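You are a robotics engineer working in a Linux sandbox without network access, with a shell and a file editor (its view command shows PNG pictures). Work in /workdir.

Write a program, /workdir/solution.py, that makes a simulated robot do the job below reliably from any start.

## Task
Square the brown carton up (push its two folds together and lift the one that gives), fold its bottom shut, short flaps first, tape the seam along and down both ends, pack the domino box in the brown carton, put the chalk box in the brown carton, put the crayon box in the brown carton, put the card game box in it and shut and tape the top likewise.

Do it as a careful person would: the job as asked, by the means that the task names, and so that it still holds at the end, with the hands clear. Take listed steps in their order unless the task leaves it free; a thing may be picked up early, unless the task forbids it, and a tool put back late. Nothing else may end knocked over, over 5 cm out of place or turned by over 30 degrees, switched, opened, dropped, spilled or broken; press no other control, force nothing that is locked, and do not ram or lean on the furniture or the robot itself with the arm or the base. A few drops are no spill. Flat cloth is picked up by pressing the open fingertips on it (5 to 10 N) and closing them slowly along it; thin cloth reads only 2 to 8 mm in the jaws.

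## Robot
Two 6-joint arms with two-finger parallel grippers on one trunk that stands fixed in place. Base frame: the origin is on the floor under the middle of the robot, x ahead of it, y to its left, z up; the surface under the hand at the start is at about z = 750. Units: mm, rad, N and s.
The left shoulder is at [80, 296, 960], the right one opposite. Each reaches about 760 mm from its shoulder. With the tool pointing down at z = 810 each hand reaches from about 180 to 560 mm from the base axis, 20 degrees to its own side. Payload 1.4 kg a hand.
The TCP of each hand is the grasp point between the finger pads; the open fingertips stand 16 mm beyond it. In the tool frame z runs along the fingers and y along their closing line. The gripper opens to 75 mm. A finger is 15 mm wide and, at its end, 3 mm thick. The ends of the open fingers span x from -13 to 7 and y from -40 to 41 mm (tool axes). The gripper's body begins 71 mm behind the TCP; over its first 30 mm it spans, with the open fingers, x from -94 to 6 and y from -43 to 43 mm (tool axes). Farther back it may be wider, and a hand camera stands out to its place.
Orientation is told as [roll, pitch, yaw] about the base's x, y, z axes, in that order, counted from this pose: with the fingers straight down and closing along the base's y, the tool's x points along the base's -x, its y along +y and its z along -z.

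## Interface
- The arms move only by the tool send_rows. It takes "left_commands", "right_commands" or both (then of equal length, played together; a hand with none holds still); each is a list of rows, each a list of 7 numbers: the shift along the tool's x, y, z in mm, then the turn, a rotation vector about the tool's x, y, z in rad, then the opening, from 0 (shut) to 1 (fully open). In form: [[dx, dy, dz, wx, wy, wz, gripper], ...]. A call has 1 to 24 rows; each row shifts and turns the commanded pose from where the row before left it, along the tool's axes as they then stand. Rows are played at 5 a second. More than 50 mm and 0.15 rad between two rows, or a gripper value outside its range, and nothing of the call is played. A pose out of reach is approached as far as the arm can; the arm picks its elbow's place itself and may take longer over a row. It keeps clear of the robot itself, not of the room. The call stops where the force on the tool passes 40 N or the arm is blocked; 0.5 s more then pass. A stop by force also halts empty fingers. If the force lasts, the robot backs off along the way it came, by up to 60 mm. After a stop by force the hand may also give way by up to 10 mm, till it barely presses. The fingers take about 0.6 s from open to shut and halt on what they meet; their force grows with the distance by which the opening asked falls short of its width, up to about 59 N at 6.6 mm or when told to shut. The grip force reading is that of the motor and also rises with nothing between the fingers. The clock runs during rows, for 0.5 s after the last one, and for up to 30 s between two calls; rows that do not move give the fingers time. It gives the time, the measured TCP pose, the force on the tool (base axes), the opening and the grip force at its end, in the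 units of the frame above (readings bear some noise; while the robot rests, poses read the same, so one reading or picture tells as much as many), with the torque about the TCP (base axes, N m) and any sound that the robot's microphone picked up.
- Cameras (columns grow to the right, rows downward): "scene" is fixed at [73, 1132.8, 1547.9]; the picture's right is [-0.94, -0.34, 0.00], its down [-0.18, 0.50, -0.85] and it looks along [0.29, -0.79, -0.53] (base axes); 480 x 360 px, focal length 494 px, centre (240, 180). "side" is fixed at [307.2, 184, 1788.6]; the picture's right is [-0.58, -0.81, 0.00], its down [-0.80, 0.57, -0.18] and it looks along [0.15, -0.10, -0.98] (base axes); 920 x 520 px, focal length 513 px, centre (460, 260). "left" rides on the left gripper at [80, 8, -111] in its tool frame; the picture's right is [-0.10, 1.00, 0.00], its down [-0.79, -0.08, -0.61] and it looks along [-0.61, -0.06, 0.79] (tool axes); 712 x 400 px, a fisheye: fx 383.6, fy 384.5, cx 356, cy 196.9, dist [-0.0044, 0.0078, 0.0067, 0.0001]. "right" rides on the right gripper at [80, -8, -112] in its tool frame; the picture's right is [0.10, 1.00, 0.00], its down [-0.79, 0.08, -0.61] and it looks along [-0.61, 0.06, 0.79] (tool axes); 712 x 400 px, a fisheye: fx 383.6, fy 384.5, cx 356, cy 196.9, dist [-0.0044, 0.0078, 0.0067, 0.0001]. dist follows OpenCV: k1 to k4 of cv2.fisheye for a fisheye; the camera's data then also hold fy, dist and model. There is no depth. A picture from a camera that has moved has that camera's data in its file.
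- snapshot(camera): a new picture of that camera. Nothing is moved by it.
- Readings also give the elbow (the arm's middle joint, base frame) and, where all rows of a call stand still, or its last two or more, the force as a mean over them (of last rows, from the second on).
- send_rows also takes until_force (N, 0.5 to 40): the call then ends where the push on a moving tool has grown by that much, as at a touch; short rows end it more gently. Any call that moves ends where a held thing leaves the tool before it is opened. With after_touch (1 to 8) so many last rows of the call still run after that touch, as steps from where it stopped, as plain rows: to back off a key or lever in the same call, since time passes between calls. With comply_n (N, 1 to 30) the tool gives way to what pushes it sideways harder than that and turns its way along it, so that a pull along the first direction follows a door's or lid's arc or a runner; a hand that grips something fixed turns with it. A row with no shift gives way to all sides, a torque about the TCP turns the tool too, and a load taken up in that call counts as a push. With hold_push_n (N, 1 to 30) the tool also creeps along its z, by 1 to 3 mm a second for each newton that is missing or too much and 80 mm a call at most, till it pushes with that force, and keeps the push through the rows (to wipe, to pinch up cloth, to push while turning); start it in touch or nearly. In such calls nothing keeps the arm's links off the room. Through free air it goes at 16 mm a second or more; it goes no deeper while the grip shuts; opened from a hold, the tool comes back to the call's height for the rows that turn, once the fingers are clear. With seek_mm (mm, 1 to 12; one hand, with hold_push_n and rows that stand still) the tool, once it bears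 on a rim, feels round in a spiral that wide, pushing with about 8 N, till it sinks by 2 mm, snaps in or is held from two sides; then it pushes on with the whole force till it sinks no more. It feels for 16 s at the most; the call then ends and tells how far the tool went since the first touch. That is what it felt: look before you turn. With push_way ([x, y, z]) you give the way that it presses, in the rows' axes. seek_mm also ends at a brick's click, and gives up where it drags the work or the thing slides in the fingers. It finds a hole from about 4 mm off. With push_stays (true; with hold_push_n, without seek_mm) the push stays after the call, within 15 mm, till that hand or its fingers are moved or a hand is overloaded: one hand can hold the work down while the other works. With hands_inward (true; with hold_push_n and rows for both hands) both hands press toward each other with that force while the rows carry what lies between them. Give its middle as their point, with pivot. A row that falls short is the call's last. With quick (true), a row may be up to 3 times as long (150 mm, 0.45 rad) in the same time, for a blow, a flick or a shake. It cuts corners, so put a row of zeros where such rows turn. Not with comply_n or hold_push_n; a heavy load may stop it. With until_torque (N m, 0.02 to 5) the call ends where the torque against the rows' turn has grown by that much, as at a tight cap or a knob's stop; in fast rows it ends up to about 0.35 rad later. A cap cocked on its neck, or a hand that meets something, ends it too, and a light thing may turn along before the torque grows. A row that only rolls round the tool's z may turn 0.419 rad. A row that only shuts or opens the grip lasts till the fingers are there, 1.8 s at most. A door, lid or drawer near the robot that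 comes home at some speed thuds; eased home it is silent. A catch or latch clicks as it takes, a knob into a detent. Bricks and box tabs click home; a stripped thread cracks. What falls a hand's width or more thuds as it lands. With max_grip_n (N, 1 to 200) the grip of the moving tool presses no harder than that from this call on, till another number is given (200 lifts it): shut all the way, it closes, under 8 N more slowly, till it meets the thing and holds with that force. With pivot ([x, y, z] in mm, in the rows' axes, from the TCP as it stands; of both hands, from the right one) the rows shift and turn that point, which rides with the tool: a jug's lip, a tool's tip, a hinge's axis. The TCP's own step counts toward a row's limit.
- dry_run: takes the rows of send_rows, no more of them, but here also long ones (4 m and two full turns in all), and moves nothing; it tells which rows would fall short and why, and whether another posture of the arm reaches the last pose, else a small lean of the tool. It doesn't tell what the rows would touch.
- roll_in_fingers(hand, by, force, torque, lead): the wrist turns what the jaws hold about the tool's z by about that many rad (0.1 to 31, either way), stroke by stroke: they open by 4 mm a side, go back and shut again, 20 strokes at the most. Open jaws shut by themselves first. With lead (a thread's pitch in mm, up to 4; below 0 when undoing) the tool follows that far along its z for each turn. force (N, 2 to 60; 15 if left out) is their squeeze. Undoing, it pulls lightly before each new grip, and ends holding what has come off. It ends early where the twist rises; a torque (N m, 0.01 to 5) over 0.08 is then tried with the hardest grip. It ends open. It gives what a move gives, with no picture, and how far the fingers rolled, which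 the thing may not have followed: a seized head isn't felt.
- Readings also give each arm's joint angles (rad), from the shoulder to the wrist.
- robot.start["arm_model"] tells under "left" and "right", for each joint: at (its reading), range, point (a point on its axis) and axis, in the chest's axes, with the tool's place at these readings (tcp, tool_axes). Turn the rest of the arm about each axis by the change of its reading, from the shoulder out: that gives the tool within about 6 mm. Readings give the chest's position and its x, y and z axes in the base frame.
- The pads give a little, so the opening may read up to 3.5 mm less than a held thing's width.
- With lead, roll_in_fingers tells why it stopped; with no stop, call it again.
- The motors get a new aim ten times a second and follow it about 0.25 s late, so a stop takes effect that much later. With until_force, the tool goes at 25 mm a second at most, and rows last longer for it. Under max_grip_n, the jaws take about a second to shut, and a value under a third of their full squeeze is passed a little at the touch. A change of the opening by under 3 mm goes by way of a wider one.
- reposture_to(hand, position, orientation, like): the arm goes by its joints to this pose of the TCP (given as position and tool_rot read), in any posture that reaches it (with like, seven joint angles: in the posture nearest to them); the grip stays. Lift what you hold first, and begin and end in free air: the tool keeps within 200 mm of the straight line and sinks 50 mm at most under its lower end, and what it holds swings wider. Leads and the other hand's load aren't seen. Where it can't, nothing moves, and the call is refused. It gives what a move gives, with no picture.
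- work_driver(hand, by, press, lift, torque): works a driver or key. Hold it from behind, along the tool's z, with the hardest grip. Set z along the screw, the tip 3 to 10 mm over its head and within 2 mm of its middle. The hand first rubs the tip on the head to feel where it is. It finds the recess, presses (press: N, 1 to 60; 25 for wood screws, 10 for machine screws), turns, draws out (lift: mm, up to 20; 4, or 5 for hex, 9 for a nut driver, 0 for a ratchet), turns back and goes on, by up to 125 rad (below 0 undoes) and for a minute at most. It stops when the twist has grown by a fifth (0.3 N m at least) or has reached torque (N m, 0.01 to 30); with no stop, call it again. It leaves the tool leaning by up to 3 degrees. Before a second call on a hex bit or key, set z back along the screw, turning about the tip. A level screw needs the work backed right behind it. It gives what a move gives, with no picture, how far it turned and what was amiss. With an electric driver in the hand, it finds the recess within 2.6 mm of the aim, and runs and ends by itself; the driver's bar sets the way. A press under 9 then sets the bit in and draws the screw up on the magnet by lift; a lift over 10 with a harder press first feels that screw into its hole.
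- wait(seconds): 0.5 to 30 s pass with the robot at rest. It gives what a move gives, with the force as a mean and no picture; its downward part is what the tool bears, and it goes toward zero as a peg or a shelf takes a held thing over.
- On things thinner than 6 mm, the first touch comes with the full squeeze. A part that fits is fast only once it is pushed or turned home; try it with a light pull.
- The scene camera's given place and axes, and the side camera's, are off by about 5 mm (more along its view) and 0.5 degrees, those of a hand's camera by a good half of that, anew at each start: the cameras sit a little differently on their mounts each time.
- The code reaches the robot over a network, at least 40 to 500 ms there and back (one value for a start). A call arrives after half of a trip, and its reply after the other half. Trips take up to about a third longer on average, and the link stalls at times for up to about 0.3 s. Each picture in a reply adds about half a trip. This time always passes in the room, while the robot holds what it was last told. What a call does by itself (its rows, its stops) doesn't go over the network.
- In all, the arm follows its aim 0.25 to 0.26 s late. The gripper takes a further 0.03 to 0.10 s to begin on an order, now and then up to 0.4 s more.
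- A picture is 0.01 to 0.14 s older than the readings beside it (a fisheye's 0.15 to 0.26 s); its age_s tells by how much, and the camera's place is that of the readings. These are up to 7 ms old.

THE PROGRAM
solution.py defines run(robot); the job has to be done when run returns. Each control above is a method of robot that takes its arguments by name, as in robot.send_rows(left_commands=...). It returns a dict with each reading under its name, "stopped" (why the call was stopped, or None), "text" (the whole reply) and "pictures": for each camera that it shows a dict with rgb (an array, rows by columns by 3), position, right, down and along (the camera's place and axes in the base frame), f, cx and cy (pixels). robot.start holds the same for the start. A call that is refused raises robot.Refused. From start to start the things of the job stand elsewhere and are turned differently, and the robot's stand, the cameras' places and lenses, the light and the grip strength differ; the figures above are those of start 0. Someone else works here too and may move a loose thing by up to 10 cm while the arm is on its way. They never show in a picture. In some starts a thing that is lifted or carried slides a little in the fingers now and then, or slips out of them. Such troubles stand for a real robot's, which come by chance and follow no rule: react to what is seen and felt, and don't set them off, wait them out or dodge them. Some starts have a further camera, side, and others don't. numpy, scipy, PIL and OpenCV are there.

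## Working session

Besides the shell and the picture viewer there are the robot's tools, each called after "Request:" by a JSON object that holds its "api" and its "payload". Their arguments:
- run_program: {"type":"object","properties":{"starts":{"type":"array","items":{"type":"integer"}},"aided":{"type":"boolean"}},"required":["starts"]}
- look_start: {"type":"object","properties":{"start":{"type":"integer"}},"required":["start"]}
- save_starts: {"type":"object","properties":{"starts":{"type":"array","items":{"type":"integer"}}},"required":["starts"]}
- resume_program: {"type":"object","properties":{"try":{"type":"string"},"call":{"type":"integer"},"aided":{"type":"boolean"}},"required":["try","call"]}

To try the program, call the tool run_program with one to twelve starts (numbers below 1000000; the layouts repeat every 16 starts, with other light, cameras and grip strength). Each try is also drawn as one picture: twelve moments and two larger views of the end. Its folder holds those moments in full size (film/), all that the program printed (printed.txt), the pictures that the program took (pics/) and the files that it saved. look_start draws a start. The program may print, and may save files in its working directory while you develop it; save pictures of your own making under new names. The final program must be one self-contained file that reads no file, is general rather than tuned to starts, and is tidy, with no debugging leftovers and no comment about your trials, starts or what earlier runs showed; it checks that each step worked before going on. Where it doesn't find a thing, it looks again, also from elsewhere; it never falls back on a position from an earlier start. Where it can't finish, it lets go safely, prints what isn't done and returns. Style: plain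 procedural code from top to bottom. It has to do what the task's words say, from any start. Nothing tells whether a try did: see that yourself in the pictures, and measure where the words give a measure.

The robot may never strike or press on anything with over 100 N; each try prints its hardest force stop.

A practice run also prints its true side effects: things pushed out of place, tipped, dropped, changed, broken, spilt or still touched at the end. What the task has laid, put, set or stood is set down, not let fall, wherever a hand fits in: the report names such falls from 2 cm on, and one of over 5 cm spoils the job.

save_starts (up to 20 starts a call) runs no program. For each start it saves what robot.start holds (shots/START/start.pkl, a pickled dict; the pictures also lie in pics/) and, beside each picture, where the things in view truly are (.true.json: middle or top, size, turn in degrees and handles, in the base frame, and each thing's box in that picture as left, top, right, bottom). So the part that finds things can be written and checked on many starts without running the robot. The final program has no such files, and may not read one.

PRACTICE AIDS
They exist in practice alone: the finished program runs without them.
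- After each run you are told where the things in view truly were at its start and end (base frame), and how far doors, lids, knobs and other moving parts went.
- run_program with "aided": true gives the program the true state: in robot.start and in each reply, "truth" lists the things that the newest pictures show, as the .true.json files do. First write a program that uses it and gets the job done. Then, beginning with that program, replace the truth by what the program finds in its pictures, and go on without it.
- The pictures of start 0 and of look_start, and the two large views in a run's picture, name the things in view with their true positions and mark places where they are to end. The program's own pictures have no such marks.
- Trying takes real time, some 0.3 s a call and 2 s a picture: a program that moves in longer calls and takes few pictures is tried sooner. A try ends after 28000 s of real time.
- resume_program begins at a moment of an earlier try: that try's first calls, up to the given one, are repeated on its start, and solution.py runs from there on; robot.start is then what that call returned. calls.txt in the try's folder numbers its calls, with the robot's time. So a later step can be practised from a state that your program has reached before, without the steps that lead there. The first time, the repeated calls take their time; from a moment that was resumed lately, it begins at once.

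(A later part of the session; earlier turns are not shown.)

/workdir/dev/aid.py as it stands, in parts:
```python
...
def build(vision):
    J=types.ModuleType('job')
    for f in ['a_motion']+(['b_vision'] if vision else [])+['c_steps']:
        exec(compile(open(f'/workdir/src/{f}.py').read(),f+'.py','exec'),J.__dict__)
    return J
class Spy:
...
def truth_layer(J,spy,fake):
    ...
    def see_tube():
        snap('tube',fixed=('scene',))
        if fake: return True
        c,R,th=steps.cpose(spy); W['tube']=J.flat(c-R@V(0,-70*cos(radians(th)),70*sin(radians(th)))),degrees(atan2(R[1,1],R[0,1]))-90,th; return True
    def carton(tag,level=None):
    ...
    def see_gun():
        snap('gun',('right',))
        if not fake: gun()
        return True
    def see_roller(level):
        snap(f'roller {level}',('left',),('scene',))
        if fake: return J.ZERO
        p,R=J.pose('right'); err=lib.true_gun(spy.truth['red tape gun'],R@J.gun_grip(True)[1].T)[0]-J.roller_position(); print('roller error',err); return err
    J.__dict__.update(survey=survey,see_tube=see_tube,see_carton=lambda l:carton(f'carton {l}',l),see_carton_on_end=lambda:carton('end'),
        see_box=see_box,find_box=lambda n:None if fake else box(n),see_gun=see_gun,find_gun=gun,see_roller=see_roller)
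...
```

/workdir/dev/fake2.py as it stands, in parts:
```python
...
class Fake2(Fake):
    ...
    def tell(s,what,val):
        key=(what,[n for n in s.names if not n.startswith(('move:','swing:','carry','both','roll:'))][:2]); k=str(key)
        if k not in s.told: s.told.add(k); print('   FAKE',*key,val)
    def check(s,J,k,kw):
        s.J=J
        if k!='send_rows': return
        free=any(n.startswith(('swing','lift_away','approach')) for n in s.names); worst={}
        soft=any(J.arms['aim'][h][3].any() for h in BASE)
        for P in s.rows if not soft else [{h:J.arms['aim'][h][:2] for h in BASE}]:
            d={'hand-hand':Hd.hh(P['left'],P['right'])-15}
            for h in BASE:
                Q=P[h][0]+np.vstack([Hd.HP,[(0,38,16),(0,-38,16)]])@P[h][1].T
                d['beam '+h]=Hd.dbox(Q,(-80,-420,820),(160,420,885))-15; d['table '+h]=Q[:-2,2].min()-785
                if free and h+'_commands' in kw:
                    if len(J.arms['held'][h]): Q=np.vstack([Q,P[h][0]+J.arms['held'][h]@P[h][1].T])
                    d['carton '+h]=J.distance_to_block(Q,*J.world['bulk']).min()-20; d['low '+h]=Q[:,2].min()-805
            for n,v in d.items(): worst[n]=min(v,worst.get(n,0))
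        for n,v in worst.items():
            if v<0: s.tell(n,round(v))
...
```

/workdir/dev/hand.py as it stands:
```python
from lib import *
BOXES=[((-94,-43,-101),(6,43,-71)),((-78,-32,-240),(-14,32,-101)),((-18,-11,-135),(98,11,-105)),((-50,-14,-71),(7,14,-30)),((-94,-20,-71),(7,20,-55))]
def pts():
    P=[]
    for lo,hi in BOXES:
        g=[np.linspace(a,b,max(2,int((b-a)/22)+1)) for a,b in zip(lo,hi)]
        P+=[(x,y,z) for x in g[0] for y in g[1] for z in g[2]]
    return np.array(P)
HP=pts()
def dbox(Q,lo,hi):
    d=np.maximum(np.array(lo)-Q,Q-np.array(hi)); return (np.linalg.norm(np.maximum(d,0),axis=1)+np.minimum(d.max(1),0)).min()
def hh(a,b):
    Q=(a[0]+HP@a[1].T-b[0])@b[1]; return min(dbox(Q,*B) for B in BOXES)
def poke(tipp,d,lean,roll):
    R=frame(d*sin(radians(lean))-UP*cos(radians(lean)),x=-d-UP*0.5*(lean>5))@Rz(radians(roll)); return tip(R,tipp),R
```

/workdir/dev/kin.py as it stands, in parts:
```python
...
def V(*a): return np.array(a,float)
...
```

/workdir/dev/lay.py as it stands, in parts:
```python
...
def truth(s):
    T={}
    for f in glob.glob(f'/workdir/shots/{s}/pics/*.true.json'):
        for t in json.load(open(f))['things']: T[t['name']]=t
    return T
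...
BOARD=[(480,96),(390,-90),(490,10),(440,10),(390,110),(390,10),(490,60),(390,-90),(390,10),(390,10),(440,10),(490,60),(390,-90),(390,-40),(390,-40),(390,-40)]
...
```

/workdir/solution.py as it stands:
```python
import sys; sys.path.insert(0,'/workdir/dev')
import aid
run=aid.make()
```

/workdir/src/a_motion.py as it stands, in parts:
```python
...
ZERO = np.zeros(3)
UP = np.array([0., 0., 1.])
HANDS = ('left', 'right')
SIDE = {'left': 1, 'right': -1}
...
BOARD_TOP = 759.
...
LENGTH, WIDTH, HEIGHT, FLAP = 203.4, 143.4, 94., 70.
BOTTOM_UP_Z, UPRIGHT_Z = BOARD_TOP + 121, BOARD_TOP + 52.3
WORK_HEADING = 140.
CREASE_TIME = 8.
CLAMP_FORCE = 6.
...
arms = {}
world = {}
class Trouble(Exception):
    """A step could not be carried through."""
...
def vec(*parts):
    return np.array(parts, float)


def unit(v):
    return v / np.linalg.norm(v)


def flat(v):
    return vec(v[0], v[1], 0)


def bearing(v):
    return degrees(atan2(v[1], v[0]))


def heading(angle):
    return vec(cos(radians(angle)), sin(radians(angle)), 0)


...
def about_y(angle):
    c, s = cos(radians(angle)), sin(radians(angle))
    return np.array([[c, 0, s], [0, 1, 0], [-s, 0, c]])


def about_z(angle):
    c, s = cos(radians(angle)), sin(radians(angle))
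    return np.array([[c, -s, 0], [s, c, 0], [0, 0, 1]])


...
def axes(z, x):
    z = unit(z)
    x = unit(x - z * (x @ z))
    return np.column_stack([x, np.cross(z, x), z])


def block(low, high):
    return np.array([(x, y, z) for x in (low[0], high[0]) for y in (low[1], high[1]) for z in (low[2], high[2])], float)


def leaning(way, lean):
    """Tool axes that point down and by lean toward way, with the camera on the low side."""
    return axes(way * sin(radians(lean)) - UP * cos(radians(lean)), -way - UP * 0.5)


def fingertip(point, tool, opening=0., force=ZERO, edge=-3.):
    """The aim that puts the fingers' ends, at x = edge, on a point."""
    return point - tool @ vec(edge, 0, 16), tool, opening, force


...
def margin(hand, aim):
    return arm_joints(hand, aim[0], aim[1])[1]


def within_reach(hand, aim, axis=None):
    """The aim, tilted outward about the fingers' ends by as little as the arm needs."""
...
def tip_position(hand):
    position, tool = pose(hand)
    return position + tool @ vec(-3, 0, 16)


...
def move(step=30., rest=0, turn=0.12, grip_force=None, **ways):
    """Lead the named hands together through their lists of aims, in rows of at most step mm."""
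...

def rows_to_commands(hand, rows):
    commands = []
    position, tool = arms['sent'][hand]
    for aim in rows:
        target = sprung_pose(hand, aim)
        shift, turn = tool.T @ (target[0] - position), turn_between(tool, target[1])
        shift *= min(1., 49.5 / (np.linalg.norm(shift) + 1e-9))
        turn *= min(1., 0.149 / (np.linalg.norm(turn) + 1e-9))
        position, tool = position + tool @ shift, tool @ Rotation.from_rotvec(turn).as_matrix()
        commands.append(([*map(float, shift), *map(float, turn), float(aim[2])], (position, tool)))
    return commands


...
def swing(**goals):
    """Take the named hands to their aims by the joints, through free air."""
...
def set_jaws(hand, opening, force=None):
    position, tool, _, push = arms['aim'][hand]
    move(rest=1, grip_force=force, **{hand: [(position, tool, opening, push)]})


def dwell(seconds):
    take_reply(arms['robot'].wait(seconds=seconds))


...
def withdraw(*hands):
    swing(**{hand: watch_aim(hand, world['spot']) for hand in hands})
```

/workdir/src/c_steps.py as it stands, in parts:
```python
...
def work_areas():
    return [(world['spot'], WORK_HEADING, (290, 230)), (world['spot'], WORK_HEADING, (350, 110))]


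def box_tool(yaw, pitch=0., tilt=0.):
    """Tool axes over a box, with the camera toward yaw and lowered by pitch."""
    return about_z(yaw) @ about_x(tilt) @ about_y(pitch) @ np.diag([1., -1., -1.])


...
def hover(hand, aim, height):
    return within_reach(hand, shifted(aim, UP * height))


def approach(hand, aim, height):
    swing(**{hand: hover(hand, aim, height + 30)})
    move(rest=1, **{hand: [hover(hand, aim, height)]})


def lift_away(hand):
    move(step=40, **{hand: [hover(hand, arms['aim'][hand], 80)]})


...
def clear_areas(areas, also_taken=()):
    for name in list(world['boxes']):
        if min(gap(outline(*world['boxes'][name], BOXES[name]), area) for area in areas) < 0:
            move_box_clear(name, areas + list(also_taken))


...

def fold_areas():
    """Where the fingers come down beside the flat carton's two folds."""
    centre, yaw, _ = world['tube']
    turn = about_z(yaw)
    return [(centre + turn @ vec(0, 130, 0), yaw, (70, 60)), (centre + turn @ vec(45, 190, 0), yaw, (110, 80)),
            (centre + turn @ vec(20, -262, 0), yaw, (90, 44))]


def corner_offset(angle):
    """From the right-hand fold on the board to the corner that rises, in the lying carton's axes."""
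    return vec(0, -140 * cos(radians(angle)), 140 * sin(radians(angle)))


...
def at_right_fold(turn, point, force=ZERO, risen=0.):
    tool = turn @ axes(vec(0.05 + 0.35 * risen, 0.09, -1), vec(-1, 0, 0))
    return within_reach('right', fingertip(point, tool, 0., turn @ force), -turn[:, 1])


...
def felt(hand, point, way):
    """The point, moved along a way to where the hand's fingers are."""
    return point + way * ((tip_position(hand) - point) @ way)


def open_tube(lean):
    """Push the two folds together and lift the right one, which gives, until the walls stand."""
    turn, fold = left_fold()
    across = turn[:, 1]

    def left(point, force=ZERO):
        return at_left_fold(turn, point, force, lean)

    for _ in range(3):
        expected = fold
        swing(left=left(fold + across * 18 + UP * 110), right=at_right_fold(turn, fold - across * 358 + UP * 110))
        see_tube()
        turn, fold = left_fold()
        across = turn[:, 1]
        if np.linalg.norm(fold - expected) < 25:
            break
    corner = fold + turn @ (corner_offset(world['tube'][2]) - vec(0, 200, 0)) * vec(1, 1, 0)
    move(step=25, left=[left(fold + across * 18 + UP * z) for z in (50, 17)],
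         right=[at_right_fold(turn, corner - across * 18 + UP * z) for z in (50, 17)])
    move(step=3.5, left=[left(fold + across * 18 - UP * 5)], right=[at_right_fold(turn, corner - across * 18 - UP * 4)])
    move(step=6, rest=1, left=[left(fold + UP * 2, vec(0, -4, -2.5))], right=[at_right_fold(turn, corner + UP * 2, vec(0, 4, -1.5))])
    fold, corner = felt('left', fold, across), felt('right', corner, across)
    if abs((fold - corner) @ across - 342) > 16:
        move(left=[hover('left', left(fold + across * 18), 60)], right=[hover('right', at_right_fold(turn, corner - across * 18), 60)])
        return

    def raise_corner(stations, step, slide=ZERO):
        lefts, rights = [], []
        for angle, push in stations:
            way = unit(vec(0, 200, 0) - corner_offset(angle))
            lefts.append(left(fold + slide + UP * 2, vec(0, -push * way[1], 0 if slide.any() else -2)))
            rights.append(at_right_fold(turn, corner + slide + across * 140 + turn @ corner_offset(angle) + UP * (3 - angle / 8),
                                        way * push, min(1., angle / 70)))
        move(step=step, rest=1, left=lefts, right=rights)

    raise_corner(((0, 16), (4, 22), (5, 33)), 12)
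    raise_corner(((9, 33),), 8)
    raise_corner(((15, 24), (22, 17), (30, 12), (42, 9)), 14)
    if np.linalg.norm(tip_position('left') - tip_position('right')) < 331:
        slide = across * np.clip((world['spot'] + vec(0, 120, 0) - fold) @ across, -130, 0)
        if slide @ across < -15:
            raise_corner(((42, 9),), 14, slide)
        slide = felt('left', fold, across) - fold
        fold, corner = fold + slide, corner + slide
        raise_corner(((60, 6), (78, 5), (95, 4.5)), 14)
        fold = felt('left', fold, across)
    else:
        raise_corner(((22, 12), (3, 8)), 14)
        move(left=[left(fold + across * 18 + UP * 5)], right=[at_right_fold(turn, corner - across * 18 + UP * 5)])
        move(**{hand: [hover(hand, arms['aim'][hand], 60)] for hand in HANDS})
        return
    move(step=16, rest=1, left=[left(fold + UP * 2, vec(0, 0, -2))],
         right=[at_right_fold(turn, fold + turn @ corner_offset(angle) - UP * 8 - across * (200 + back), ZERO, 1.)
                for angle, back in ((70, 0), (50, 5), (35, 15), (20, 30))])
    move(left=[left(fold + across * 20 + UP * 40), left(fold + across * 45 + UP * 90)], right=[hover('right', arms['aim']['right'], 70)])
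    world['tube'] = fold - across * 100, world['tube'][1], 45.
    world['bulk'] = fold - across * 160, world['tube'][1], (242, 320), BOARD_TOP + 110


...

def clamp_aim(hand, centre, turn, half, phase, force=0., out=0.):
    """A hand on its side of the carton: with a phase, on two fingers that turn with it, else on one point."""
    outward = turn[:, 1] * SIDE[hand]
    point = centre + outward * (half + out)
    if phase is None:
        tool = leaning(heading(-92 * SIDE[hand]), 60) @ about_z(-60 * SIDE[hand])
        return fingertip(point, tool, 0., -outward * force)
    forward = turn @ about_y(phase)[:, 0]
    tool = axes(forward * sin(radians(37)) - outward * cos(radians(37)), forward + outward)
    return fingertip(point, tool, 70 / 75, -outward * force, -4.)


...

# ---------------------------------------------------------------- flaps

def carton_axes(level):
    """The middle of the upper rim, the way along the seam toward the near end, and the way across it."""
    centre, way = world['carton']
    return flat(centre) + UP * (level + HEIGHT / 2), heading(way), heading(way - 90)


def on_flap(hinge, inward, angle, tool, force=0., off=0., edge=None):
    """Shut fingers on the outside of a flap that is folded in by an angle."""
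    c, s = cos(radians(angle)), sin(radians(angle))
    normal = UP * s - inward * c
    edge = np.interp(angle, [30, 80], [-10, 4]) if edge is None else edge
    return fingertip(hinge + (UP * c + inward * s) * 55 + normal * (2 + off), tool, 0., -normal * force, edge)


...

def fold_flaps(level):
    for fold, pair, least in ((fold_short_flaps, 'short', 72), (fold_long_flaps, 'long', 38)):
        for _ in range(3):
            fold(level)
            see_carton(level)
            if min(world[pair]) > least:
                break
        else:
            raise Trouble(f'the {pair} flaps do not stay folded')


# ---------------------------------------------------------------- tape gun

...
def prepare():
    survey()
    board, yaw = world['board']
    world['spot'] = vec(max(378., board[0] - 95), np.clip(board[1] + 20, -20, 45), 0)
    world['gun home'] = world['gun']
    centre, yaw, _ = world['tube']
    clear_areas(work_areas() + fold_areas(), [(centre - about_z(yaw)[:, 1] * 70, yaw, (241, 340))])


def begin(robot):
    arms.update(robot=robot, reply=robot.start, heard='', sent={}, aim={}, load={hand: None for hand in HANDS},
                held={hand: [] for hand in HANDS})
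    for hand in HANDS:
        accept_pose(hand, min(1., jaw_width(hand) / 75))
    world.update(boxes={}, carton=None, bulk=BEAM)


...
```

```bash
cd /workdir && cp -r src src_v1 && python - <<'E'
import re
p='src/c_steps.py'; s=open(p).read()
def between(a,b,new):
    global s
    i=s.index(a); j=s.index(b,i); s=s[:i]+new+s[j:]
s=s.replace("""    return [(world['spot'], WORK_HEADING, (290, 230)), (world['spot'], WORK_HEADING, (350, 110))]""",
"""    spot = world['spot']
    return [(spot, TAPING_HEADING, (280, 220)), (spot, TAPING_HEADING, (350, 110)), (spot, 90, (290, 260))]""")
between("def fold_areas():","def corner_offset",'''def flat_area(centre, yaw, room=0.):
    """The flat carton, from the middle of the long wall that it lies on."""
    return centre - heading(yaw + 90) * 70, yaw, (241 + 2 * room, 340 + 2 * room)


def fold_areas(centre, yaw):
    """Where the fingers come down beside the flat carton's two folds."""
    turn = about_z(yaw)
    return [(centre + turn @ vec(0, 130, 0), yaw, (70, 60)), (centre + turn @ vec(45, 190, 0), yaw, (110, 80)),
            (centre + turn @ vec(20, -262, 0), yaw, (90, 44))]


def squaring_place():
    """The nearest place, on the board, where both arms can push hard on the folds."""
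    centre, yaw, _ = world['tube']
    nearest = max(385., world['board'][0][0] - 75)
    goal = vec(np.clip(centre[0], nearest, nearest + 20), np.clip(centre[1], -25, 85), 0)
    return (centre, yaw) if np.linalg.norm(goal - centre) < 22 and abs(yaw) < 8 else (goal, 0.)


def slide_flat_carton(goal, goal_yaw):
    def press(centre, yaw, up, force=0.):
        point = flat(centre) - heading(yaw + 90) * 30 + UP * (BOARD_TOP + 8 + up)
        return within_reach('left', fingertip(point, box_tool(yaw + 180), 1., -UP * force))

    centre, yaw, _ = world['tube']
    approach('left', press(centre, yaw, 0), 50)
    move(left=[press(centre, yaw, 15)])
    move(step=4, left=[press(centre, yaw, -4)])
    move(step=8, rest=1, left=[press(centre, yaw, 0, 6)])
    lead = unit(goal - centre + 1e-6) * 10
    move(step=12, rest=1, left=[press(centre + lead + (goal - centre) * k, yaw + (goal_yaw - yaw) * k, 0, 6) for k in (0.25, 0.5, 0.75, 1)])
    move(step=12, left=[press(goal, goal_yaw, 0), press(goal, goal_yaw, 30)])
    lift_away('left')
    world['tube'] = goal, goal_yaw, 0.
    withdraw('left')
    see_tube()


''')
between("    if np.linalg.norm(tip_position('left') - tip_position('right')) < 331:","    move(step=16, rest=1, left=[left(fold + UP * 2, vec(0, 0, -2))],",'''    if np.linalg.norm(tip_position('left') - tip_position('right')) > 331:
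        raise_corner(((22, 12), (3, 8)), 14)
        move(left=[left(fold + across * 18 + UP * 5)], right=[at_right_fold(turn, corner - across * 18 + UP * 5)])
        move(**{hand: [hover(hand, arms['aim'][hand], 60)] for hand in HANDS})
        return
    raise_corner(((60, 6), (78, 5), (95, 4.5)), 14)
    fold = felt('left', fold, across)
''')
s=s.replace("def raise_corner(stations, step, slide=ZERO):","def raise_corner(stations, step):")
s=s.replace("lefts.append(left(fold + slide + UP * 2, vec(0, -push * way[1], 0 if slide.any() else -2)))","lefts.append(left(fold + UP * 2, vec(0, -push * way[1], -2)))")
s=s.replace("corner + slide + across * 140","corner + across * 140")
between("def clamp_aim(","# ---------------------------------------------------------------- flaps",'''def clamp_aim(hand, centre, turn, force=0., out=0.):
    """A hand on its short wall: the left on two fingers that turn with the carton, the right on one point."""
    outward = turn[:, 1] * SIDE[hand]
    point = centre + outward * (LENGTH / 2 + 1 + out)
    if hand == 'right':
        return fingertip(point, leaning(heading(92), 60) @ about_z(60), 0., -outward * force)
    forward = turn @ about_y(60)[:, 0]
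    tool = axes(forward * sin(radians(37)) - outward * cos(radians(37)), forward + outward)
    return fingertip(point, tool, 70 / 75, -outward * force, -4.)


def tip_over(centre, way, low, high):
    """Clamp the carton between its short walls, lift it, tip it a quarter forward and set it down.

    low and high are its extent from the centre: (ahead, up).
    """
    goal, yaw = world['spot'], way - 90
    corners = block((low[0], -LENGTH / 2, low[1]), (high[0], LENGTH / 2, high[1]))

    def clamps(middle, turn, force=0., out=0.):
        return {hand: clamp_aim(hand, middle, turn, force, out) for hand in HANDS}

    def raised(station, height):
        return {hand: hover(hand, aim, height) for hand, aim in station.items()}

    turn = about_z(yaw)
    swing(**raised(clamps(centre, turn, out=40), 35))
    move_both([clamps(centre, turn, out=20)])
    move_both([clamps(centre, turn, 1.), clamps(centre, turn, CLAMP_FORCE)], step=6, rest=1)
    stations = []
    for share in np.linspace(0, 1, 11):
        turn = about_z(yaw * (1 - share) ** 2) @ about_y(90 * share)
        middle = flat(centre + (goal - centre) * share) + UP * (BOARD_TOP + 30 - (corners @ turn[2]).min())
        stations.append(clamps(middle, turn, CLAMP_FORCE))
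    move_both(stations, step=22, rest=1)
    middle = middle - UP * 32
    move_both([clamps(middle, turn, CLAMP_FORCE), clamps(middle, turn, 1.)], step=6, rest=1)
    move_both([raised(clamps(middle, turn, out=15), 8), raised(clamps(middle, turn, out=35), 45)], step=12)
    world['carton'] = goal, 90.
    world['bulk'] = goal + vec(high[1] + low[1], 0, 0) / 2, 0, (high[1] - low[1], LENGTH), BOARD_TOP + high[0] - low[0]
    withdraw(*HANDS)


def stand_bottom_up():
    centre, yaw, angle = world['tube']
    middle = flat(centre) + UP * (BOARD_TOP + 2) + about_z(yaw) @ corner_offset(angle) / 2
    tip_over(middle, yaw + 90, (-121, -72), (121, 72))
    see_carton(BOTTOM_UP_Z)


def turn_upright():
    centre, way = world['carton']
    tip_over(flat(centre) + UP * BOTTOM_UP_Z, way, (-73, -121), (73, 53))
    see_carton_on_side()
    centre, way = world['carton']
    tip_over(flat(centre) + UP * (BOARD_TOP + 73), way, (-121, -73), (53, 73))
    see_carton(UPRIGHT_Z)


''')
between("def on_flap(","def fold_flaps(",'''def on_flap(hinge, inward, angle, tool, force=0., off=0.):
    """Shut fingers on the outside of a flap that is folded in by an angle."""
    c, s = cos(radians(angle)), sin(radians(angle))
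    normal = UP * s - inward * c
    return fingertip(hinge + (UP * c + inward * s) * 55 + normal * (2 + off), tool, 0., -normal * force,
                     np.interp(angle, [30, 80], [-10, 4]))


def fold_short_flaps(level):
    """Fold both in against each other and hold them well past level, so that they stay down."""
    rim, along, _ = carton_axes(level)

    def press(angle, force=0., off=0.):
        lean = np.interp(angle, [0, 45, 90, 125], [55, 45, 33, 28])
        return {hand: on_flap(rim + along * SIDE[hand] * LENGTH / 2, -along * SIDE[hand], angle,
                              leaning(-along * SIDE[hand], lean), force, off) for hand in HANDS}

    swing(**{hand: hover(hand, aim, 45) for hand, aim in press(0, off=45).items()})
    move_both([press(0, off=30)])
    move_both([press(0, off=5), press(20, 2), press(45, 4)], step=12, rest=1)
    move_both([press(70, 5), press(90, 5), press(110, 5), press(125, 4), press(136, 4)], step=12, rest=1)
    dwell(CREASE_TIME)
    move_both([press(110), press(90), press(70), press(45, off=5), press(20, off=40)], step=18)
    withdraw(*HANDS)


def turn_for_taping(level):
    """Take the carton by a standing long flap and swing it round so that the gun can run along its seam."""
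    def grip(centre, way, up, opening):
        point = flat(centre) + UP * (level + HEIGHT / 2 + 48 + up) + heading(way - 90) * WIDTH / 2 + heading(way) * 30
        return point, leaning(-heading(way), 45), opening, ZERO

    centre, way = world['carton']
    goal = world['spot']
    swing(left=grip(centre, way, 75, 0.8))
    move(step=20, rest=1, left=[grip(centre, way, 0, 0.8)])
    set_jaws('left', 0., 200)
    move(step=15, turn=0.1, rest=2, left=[grip(centre + (goal - centre) * k, way + (TAPING_HEADING - way) * k, 3 * (k < 1), 0.)
                                          for k in np.linspace(0, 1, 9)])
    set_jaws('left', 0.6)
    move(left=[grip(goal, TAPING_HEADING, 75, 0.6)])
    world['carton'] = goal, TAPING_HEADING
    world['bulk'] = *world['carton'], (LENGTH, WIDTH), level + 121
    withdraw('left')


def fold_long_flaps(level):
    """Fold both shut and hold them a while; they spring back about halfway."""
    rim, _, across = carton_axes(level)
    pointing = {'left': heading(265), 'right': across}

    def press(angle, force=0., off=0.):
        lean = np.interp(angle, [0, 90], [54, 50])
        return {hand: on_flap(rim + UP * 3.5 + across * SIDE[hand] * WIDTH / 2, -across * SIDE[hand], angle,
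                              leaning(pointing[hand], lean), force, off) for hand in HANDS}

    swing(**{hand: hover(hand, aim, 50) for hand, aim in press(0, off=50).items()})
    move_both([press(0, off=30)])
    for angle, force in ((5, 2), (20, 6), (35, 8), (50, 9), (65, 10), (80, 10), (92, 11)):
        move_both([press(angle, force)], step=10, rest=1)
    dwell(CREASE_TIME)
    move_both([press(70, 2), press(50, off=5), press(35, off=25)], step=15)
    world['bulk'] = *world['carton'], (LENGTH, WIDTH), rim[2] + 50
    withdraw(*HANDS)


def repeat(step, level, done, complaint):
    for _ in range(3):
        step(level)
        see_carton(level)
        if done():
            return
    raise Trouble(complaint)


''')
between("def fold_flaps(","# ---------------------------------------------------------------- tape gun",'''def fold_flaps(level):
    repeat(fold_short_flaps, level, lambda: min(world['short']) > 72, 'the short flaps do not stay folded')
    repeat(turn_for_taping, level, lambda: abs(world['carton'][1] - TAPING_HEADING) < 9
           and np.linalg.norm(world['carton'][0] - world['spot']) < 25, 'the carton does not turn')
    repeat(fold_long_flaps, level, lambda: min(world['long']) > 38, 'the long flaps do not stay folded')


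''')
between("    centre, yaw, _ = world['tube']\n    clear_areas(work","def begin(",'''    for _ in range(3):
        centre, yaw, _ = world['tube']
        goal, goal_yaw = squaring_place()
        swept = [flat_area(goal, goal_yaw, 15), flat_area((centre + goal) / 2, yaw, 15)] if goal is not centre else []
        clear_areas(work_areas() + fold_areas(goal, goal_yaw) + swept, [flat_area(centre, yaw)])
        if not swept:
            break
        slide_flat_carton(goal, goal_yaw)


''')
open(p,'w').write(s)
p='src/a_motion.py'; s=open(p).read()
s=s.replace('WORK_HEADING','TAPING_HEADING')
s=s.replace("def rows_to_commands(",'''def move_both(stations, **pace):
    move(**{hand: [station[hand] for station in stations] for hand in HANDS}, **pace)


def rows_to_commands(''')
open(p,'w').write(s)
p='dev/aid.py'; s=open(p).read()
s=s.replace("see_carton_on_end=lambda:carton('end')","see_carton_on_side=lambda:carton('side')")
open(p,'w').write(s)
p='dev/fake2.py'; s=open(p).read()
s=s.replace("('move:','swing:','carry','both','roll:')","('move:','swing:','move_both','roll:')").replace("d['table '+h]=Q[:-2,2].min()-785","d['table '+h]=Q[:-2,2].min()-772")
open(p,'w').write(s)
E
python dev/fake2.py 14 0 7 4 2>&1 | cut -c1-170 | grep -v '^step'
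```

```text
    if i<(steps_ or len(J.STEPS)): J.STEPS[i]()
                                   ~~~~~~~~~~^^
  File "c_steps.py", line 389, in stand_bottom_up
  File "c_steps.py", line 377, in tip_over
  File "a_motion.py", line 262, in move_both
  File "a_motion.py", line 245, in move
job.Trouble: the left hand cannot reach
 
== start 14 time 90 calls 37
   FAKE low right ['approach:75', 'move_box_clear:163'] -1
   FAKE low right ['lift_away:79', 'move_box_clear:168'] -2
    if i<(steps_ or len(J.STEPS)): J.STEPS[i]()
                                   ~~~~~~~~~~^^
  File "c_steps.py", line 389, in stand_bottom_up
  File "c_steps.py", line 377, in tip_over
  File "a_motion.py", line 262, in move_both
  File "a_motion.py", line 245, in move
job.Trouble: the left hand cannot reach
 
== start 0 time 148 calls 70
    if i<(steps_ or len(J.STEPS)): J.STEPS[i]()
                                   ~~~~~~~~~~^^
  File "c_steps.py", line 389, in stand_bottom_up
  File "c_steps.py", line 377, in tip_over
  File "a_motion.py", line 262, in move_both
  File "a_motion.py", line 245, in move
job.Trouble: the left hand cannot reach
 
== start 7 time 127 calls 58
   FAKE low left ['lift_away:79', 'move_box_clear:168'] -2
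    if i<(steps_ or len(J.STEPS)): J.STEPS[i]()
                                   ~~~~~~~~~~^^
  File "c_steps.py", line 389, in stand_bottom_up
  File "c_steps.py", line 377, in tip_over
  File "a_motion.py", line 262, in move_both
  File "a_motion.py", line 245, in move
job.Trouble: the left hand cannot reach
 
== start 4 time 131 calls 58
```

```bash
cd /workdir && grep -n 'clamp\|def ' runs/023_start14/solution.py | cut -c1-220 | head; cat > /tmp/s1.py <<'E'
import sys; sys.path.insert(0,'/workdir/dev')
import aid, numpy as np, hand as Hd
from math import *
J=aid.build(False); V=J.vec; UP=J.UP
def path(c,way,low,high,goal):
    yaw=way-90; corners=J.block((low[0],-101.7,low[1]),(high[0],101.7,high[1])); out=[(c,J.about_z(yaw),40),(c,J.about_z(yaw),0)]
    for share in np.linspace(0,1,7):
        turn=J.about_z(yaw*(1-share)**2)@J.about_y(90*share)
        m=J.flat(c+(goal-c)*share)+UP*(759+30-(corners@turn[2]).min()); out.append((m,turn,0))
    out+=[(m-UP*32,turn,0),(m+UP*13,turn,35)]
    return out,corners
def aim(h,c,turn,out,ph,al,cam):
    o=turn[:,1]*J.SIDE[h]; p=c+o*(102.7+out); f=turn@J.about_y(ph)[:,0]
    tool=J.axes(f*sin(radians(al))-o*cos(radians(al)),(f+o)*cam)
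    return J.fingertip(p,tool,70/75,J.ZERO,-4.)
def score(h,P,corners,*a):
    m=9;room=99
    for c,turn,out in P:
        A=aim(h,c,turn,out,*a); m=min(m,J.margin(h,A)); Q=A[0]+Hd.HP@A[1].T
        L=(Q-c)@turn; d=np.maximum(corners.min(0)-L,L-corners.max(0)).max(1).min()
        room=min(room,Hd.dbox(Q,(-80,-420,820),(160,420,885))-15,Q[:,2].min()-775,d)
    return m,room
cases={'1':[(V(385,-25,833),90,(-121,-72),(121,72),V(378,-20,0)),(V(435,85,833),90,(-121,-72),(121,72),V(395,45,0))],
 '2':[(V(378,-20,880),140,(-73,-121),(73,53),V(378,-20,0)),(V(395,45,880),140,(-73,-121),(73,53),V(395,45,0)),(V(378,30,880),140,(-73,-121),(73,53),V(378,30,0))],
 '3':[(V(378,-20,832),90,(-121,-73),(53,73),V(378,-20,0)),(V(395,45,832),90,(-121,-73),(53,73),V(395,45,0))]}
for k,C in cases.items():
  for h in J.HANDS:
    R=[]
    for ph in range(-180,180,15):
      for al in (15,25,37,45):
        for cam in(1,-1):
          S=np.array([score(h,*path(*c),ph,al,cam) for c in C]).min(0); R.append((min(S[0]*100,S[1]+5),ph,al,cam,round(S[0],2),round(S[1])))
    print(k,h,*[r[1:] for r in sorted(R,reverse=True)[:7]])
E
python /tmp/s1.py | sed 's/np.float64//g'
```

```text
3:def main(b):
6:    def P(c,R,out=0,F=0,up=0): return [clamp(c+R@hold+UP*up,R,half+out,h,F,al=33,w=70 if h=='left' else 0) for h in BASE]
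7:    def mv(way,**kw): return both(b,[w[0] for w in way],[w[1] for w in way],**kw)
1 left (30, 25, -1, (-0.0), -2) (30, 37, -1, (-0.01), 11) (30, 45, -1, (-0.04), 16) (30, 15, -1, (-0.04), -11) (15, 15, -1, (-0.08), 0) (30, 37, 1, (-0.14), 4) (30, 25, 1, (-0.15), 23)
1 right (30, 37, -1, (0.1), 11) (30, 45, -1, (0.06), 16) (30, 25, -1, (0.03), -2) (30, 25, 1, (0.01), 23) (30, 37, 1, (-0.01), 4) (30, 15, 1, (-0.04), 15) (15, 25, -1, (-0.07), 5)
2 left (30, 45, 1, (0.0), -23) (30, 37, 1, (0.02), -26) (15, 45, 1, (0.16), -29) (15, 37, 1, (0.08), -30) (30, 25, 1, (-0.09), -33) (45, 37, 1, (-0.31), -28) (45, 25, 1, (-0.27), -36)
2 right (30, 45, -1, (0.11), 26) (15, 45, -1, (0.08), 26) (45, 45, -1, (-0.19), 23) (60, 45, -1, (-0.41), 17) (30, 37, -1, (-0.47), 17) (45, 37, -1, (-0.49), 11) (60, 37, -1, (-0.64), 8)
3 left (30, 45, -1, (0.1), 12) (30, 37, -1, (0.11), -3) (30, 37, 1, (0.01), 4) (30, 25, 1, (-0.06), -6) (30, 45, 1, (0.05), -12) (45, 37, -1, (-0.08), -9) (45, 45, -1, (-0.13), 3)
3 right (30, 45, -1, (0.14), 12) (30, 37, -1, (0.14), -3) (30, 37, 1, (0.01), 4) (30, 25, 1, (0.01), -6) (45, 45, -1, (-0.02), 3) (45, 37, -1, (0.03), -9) (45, 25, 1, (-0.07), -2)
```

```bash
cd /workdir && python - <<'E'
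p='src/c_steps.py'; s=open(p).read()
s=s.replace('''the left on two fingers that turn with the carton, the right on one point."""''','''the right on two fingers that turn with the carton, the left on one point."""''')
s=s.replace('''    if hand == 'right':
        return fingertip(point, leaning(heading(92), 60) @ about_z(60), 0., -outward * force)
    forward = turn @ about_y(60)[:, 0]
    tool = axes(forward * sin(radians(37)) - outward * cos(radians(37)), forward + outward)
    return fingertip(point, tool, 70 / 75, -outward * force, -4.)
''','''    if hand == 'left':
        return fingertip(point, leaning(heading(-92), 60) @ about_z(-60), 0., -outward * force)
    forward = turn @ about_y(30)[:, 0]
    tool = axes(forward * sin(radians(43)) - outward * cos(radians(43)), -forward - outward)
    return fingertip(point, tool, 70 / 75, -outward * force, 4.)
''')
s=s.replace("BOARD_TOP + 30 - (corners @ turn[2]).min())","BOARD_TOP + 26 - (corners @ turn[2]).min())").replace("middle = middle - UP * 32","middle = middle - UP * 28")
open(p,'w').write(s)
E
python dev/fake2.py 14 0 7 4 2>&1 | cut -c1-170 | grep -v '^step'
```

```text
   FAKE carton left ['tip_over:369', 'stand_bottom_up:389'] -6
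   FAKE hand-hand ['fold_short_flaps:432', 'repeat:478'] -15
   FAKE hand-hand ['fold_long_flaps:469', 'repeat:478'] -5
  File "/workdir/dev/aid.py", line 109, in run
    if i<(steps_ or len(J.STEPS)): J.STEPS[i]()
                                   ~~~~~~~~~~^^
  File "c_steps.py", line 395, in turn_upright
  File "c_steps.py", line 369, in tip_over
  File "a_motion.py", line 328, in swing
job.Trouble: the right hand cannot reach
 
== start 14 time 320 calls 130
   FAKE low right ['approach:75', 'move_box_clear:163'] -1
   FAKE low right ['lift_away:79', 'move_box_clear:168'] -2
   FAKE carton left ['tip_over:369', 'stand_bottom_up:389'] -6
   FAKE hand-hand ['fold_short_flaps:432', 'repeat:478'] -15
   FAKE hand-hand ['fold_long_flaps:469', 'repeat:478'] -5
== start 0 time 743 calls 318
   FAKE carton left ['tip_over:369', 'stand_bottom_up:389'] -6
   FAKE hand-hand ['fold_short_flaps:432', 'repeat:478'] -15
   FAKE hand-hand ['fold_long_flaps:469', 'repeat:478'] -5
  File "/workdir/dev/aid.py", line 109, in run
    if i<(steps_ or len(J.STEPS)): J.STEPS[i]()
                                   ~~~~~~~~~~^^
  File "c_steps.py", line 395, in turn_upright
  File "c_steps.py", line 369, in tip_over
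  File "a_motion.py", line 328, in swing
job.Trouble: the right hand cannot reach
 
== start 7 time 357 calls 151
   FAKE low left ['lift_away:79', 'move_box_clear:168'] -2
   FAKE carton left ['tip_over:369', 'stand_bottom_up:389'] -6
   FAKE hand-hand ['fold_short_flaps:432', 'repeat:478'] -15
   FAKE hand-hand ['fold_long_flaps:469', 'repeat:478'] -5
   FAKE beam right ['pick_box:131', 'pack_box:695'] -7
   FAKE beam right ['set_jaws:357', 'pick_box:132'] -7
== start 4 time 727 calls 306
```

```bash
cd /workdir && sed -i "s/np.clip(board\[1\] + 20, -20, 45), 0)/25, 0)/" src/c_steps.py && cat > /tmp/s2.py <<'E'
exec(open('/tmp/s1.py').read().split("cases=")[0])
def aim(h,c,turn,out,ph,al,cam):
    o=turn[:,1]*J.SIDE[h]; p=c+o*(102.7+out); f=turn@J.about_y(ph)[:,0]
    tool=J.axes(f*sin(radians(al))-o*cos(radians(al)),(f+o)*cam)
    return J.fingertip(p,tool,70/75,J.ZERO,4.)
for name,c in (('1',(V(385,-25,833),90,(-121,-72),(121,72),V(378,25,0))),('1',(V(435,85,833),90,(-121,-72),(121,72),V(395,25,0))),('2',(V(378,25,880),140,(-73,-121),(73,53),V(378,25,0))),('2',(V(405,10,880),148,(-73,-121),(73,53),V(395,25,0))),('3',(V(405,25,832),90,(-121,-73),(53,73),V(395,25,0)))):
    P,cs=path(*c)
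    print(name,'L',*[f"{J.margin('left',J.clamp_aim('left',m,t,0,o)):.2f}" for m,t,o in P])
    for ph,al in((30,43),(25,48),(30,50),(20,50)):
        print('   R',ph,al,*[f"{J.margin('right',aim('right',m,t,o,ph,al,-1)):.2f}" for m,t,o in P],round(score('right',P,cs,ph,al,-1)[1]))
E
python /tmp/s2.py
```

```text
1 L 0.49 0.51 0.51 0.51 0.50 0.50 0.49 0.49 0.49 0.49 0.48
   R 30 43 0.36 0.23 0.32 0.43 0.39 0.35 0.31 0.28 0.28 0.28 0.19 15
   R 25 48 0.12 0.01 0.17 0.35 0.37 0.32 0.29 0.26 0.26 0.26 0.24 13
   R 30 50 0.27 0.19 0.25 0.39 0.35 0.31 0.28 0.27 0.24 0.27 0.13 14
   R 20 50 -0.11 -0.19 -0.03 0.29 0.36 0.31 0.28 0.25 0.24 0.24 0.33 19
1 L 0.34 0.50 0.45 0.42 0.41 0.43 0.48 0.49 0.49 0.49 0.45
   R 30 43 0.32 0.28 0.28 0.21 0.17 0.16 0.18 0.22 0.29 0.29 0.15 15
   R 25 48 0.18 0.21 0.31 0.23 0.18 0.16 0.17 0.21 0.27 0.27 0.20 13
   R 30 50 0.32 0.27 0.27 0.19 0.15 0.15 0.17 0.22 0.19 0.28 0.08 14
   R 20 50 0.04 0.08 0.18 0.25 0.19 0.16 0.17 0.20 0.25 0.25 0.29 19
2 L 0.50 0.52 0.52 0.50 0.49 0.49 0.49 0.49 0.49 0.49 0.49
   R 30 43 0.20 0.31 0.31 0.49 0.62 0.57 0.39 0.29 0.28 0.28 0.35 23
   R 25 48 0.29 0.30 0.30 0.52 0.69 0.53 0.36 0.27 0.26 0.26 0.39 30
   R 30 50 0.36 0.38 0.38 0.59 0.74 0.52 0.35 0.27 0.27 0.27 0.28 28
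   R 20 50 0.24 0.27 0.27 0.52 0.71 0.52 0.35 0.25 0.24 0.24 0.37 28
2 L 0.53 0.54 0.54 0.51 0.50 0.49 0.49 0.49 0.49 0.49 0.49
   R 30 43 -0.73 -0.42 -0.44 0.47 0.61 0.66 0.44 0.31 0.29 0.29 0.30 23
   R 25 48 -0.47 -0.08 -0.17 0.48 0.66 0.62 0.42 0.29 0.27 0.27 0.36 30
   R 30 50 -0.40 0.19 0.09 0.55 0.72 0.60 0.41 0.29 0.28 0.28 0.23 28
   R 20 50 -0.34 0.23 0.23 0.46 0.67 0.60 0.40 0.28 0.25 0.25 0.38 28
3 L 0.49 0.49 0.49 0.49 0.49 0.49 0.49 0.49 0.49 0.49 0.49
   R 30 43 0.28 0.22 0.36 0.31 0.27 0.25 0.25 0.26 0.29 0.29 0.36 3
   R 25 48 0.08 0.06 0.21 0.31 0.27 0.24 0.23 0.24 0.27 0.27 0.39 13
   R 30 50 0.25 0.22 0.34 0.29 0.25 0.23 0.23 0.25 0.28 0.28 0.29 13
   R 20 50 -0.10 -0.10 0.04 0.32 0.27 0.24 0.23 0.23 0.25 0.25 0.38 18
```

```bash
cd /workdir && python - <<'E'
p='src/c_steps.py'; s=open(p).read()
s=s.replace('''    tool = axes(forward * sin(radians(43)) - outward * cos(radians(43)), -forward - outward)
''','''    slant = radians(46 + 0.22 * max(0., bearing(turn[:, 1]) - 90))
    tool = axes(forward * sin(slant) - outward * cos(slant), -forward - outward)
''')
s=s.replace("swing(**raised(clamps(centre, turn, out=40), 35))","swing(**raised(clamps(centre, turn, out=45), 45))")
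open(p,'w').write(s)
E
python dev/fake2.py 14 7 9 15 11 2>&1 | cut -c1-170 | grep -v '^step'
```

```text
   FAKE carton left ['tip_over:370', 'stand_bottom_up:390'] -1
   FAKE hand-hand ['fold_short_flaps:433', 'repeat:479'] -15
   FAKE hand-hand ['fold_long_flaps:470', 'repeat:479'] -5
== start 14 time 685 calls 287
   FAKE carton left ['tip_over:370', 'stand_bottom_up:390'] -1
   FAKE hand-hand ['fold_short_flaps:433', 'repeat:479'] -15
   FAKE hand-hand ['fold_long_flaps:470', 'repeat:479'] -5
== start 7 time 724 calls 308
   FAKE carton left ['tip_over:370', 'stand_bottom_up:390'] -1
   FAKE hand-hand ['fold_short_flaps:433', 'repeat:479'] -15
   FAKE hand-hand ['fold_long_flaps:470', 'repeat:479'] -5
== start 9 time 705 calls 299
   FAKE beam right ['approach:74', 'drag_box:106'] -27
   FAKE carton right ['approach:74', 'drag_box:106'] -32
   FAKE beam right ['approach:75', 'drag_box:106'] -27
   FAKE carton right ['approach:75', 'drag_box:106'] -32
   FAKE beam right ['drag_box:107', 'pick_box:119'] -45
   FAKE beam right ['drag_box:108', 'pick_box:119'] -44
   FAKE beam right ['lift_away:79', 'drag_box:109'] -4
   FAKE carton right ['lift_away:79', 'drag_box:109'] -9
    if i<(steps_ or len(J.STEPS)): J.STEPS[i]()
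                                   ~~~~~~~~~~^^
  File "c_steps.py", line 730, in prepare
  File "c_steps.py", line 175, in clear_areas
  File "c_steps.py", line 151, in move_box_clear
  File "c_steps.py", line 142, in pick_box
job.Trouble: the chalk box could not be gripped
 
== start 15 time 105 calls 49
   FAKE carton left ['tip_over:370', 'stand_bottom_up:390'] -1
   FAKE hand-hand ['fold_short_flaps:433', 'repeat:479'] -15
   FAKE hand-hand ['fold_long_flaps:470', 'repeat:479'] -5
  File "/workdir/dev/aid.py", line 109, in run
    if i<(steps_ or len(J.STEPS)): J.STEPS[i]()
                                   ~~~~~~~~~~^^
  File "c_steps.py", line 716, in pack
  File "c_steps.py", line 696, in pack_box
  File "c_steps.py", line 142, in pick_box
job.Trouble: the card game box could not be gripped
 
== start 11 time 550 calls 227
```

```bash
cd /workdir/dev && python - <<'E'
import lay
for s in range(16):
    T={**lay.truth(s+16),**lay.truth(s)}
    print(s,lay.BOARD[s],*[f"{n[:4]}({T[n]['centre'][0]:.0f},{T[n]['centre'][1]:.0f},{T[n]['yaw']:.0f})" for n in lay.SZ if n in T])
T1,T2=lay.truth(3),lay.truth(19); print([ (T1[n]['centre'],T2[n]['centre']) for n in lay.SZ if n in T1 and n in T2])
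E
```

```text
0 (480, 96) domi(538,413,-88) chal(390,-139,2) cray(426,330,-171) card(562,-149,-14)
1 (390, -90) domi(510,218,137) chal(345,-323,108) cray(341,237,-31) card(497,-297,-7)
2 (490, 10) domi(629,297,171) chal(423,-220,179) cray(482,348,139) card(535,-225,5)
3 (440, 10) domi(585,321,-88) chal(302,-210,-137) cray(411,298,-72) card(509,-221,-80)
4 (390, 110) domi(539,381,-23) chal(247,-127,-58) cray(348,376,-96) card(550,43,-99)
5 (390, 10) domi(474,288,108) chal(397,-232,91) cray(268,286,16) card(501,-226,34)
6 (490, 60) domi(574,377,-128) chal(327,-137,112) cray(377,282,-128) card(535,-175,5)
7 (390, -90) domi(533,178,82) chal(288,-311,-109) cray(433,246,30) card(495,-323,-69)
8 (390, 10) domi(477,357,-48) chal(300,-225,2) cray(249,251,-47) card(537,-224,-66)
9 (390, 10) domi(513,315,-111) chal(235,-83,-96) cray(234,249,110) card(515,-232,25)
10 (440, 10) domi(600,174,98) chal(350,-225,2) cray(330,230,163) card(485,-225,5)
11 (490, 60) domi(580,341,95) chal(337,72,-93) cray(380,378,-120) card(652,-99,-81)
12 (390, -90) domi(459,255,-44) chal(249,-311,36) cray(334,135,-38) card(435,-325,5)
13 (390, -40) domi(472,263,-18) chal(388,-270,-113) cray(324,309,-149) card(510,-277,163)
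14 (390, -40) domi(502,206,116) chal(300,-275,2) cray(313,296,-127) card(499,-278,-105)
15 (390, -40) domi(478,226,-77) chal(213,-34,-99) cray(359,306,56) card(435,-275,5)
[([585.0, 321.0, 777.0], [585.0, 321.0, 777.0]), ([302.0, -210.0, 774.0], [302.0, -210.0, 774.0]), ([411.0, 298.0, 773.0], [411.0, 298.0, 773.0]), ([509.0, -221.0, 771.0], [509.0, -221.0, 771.0])]
```

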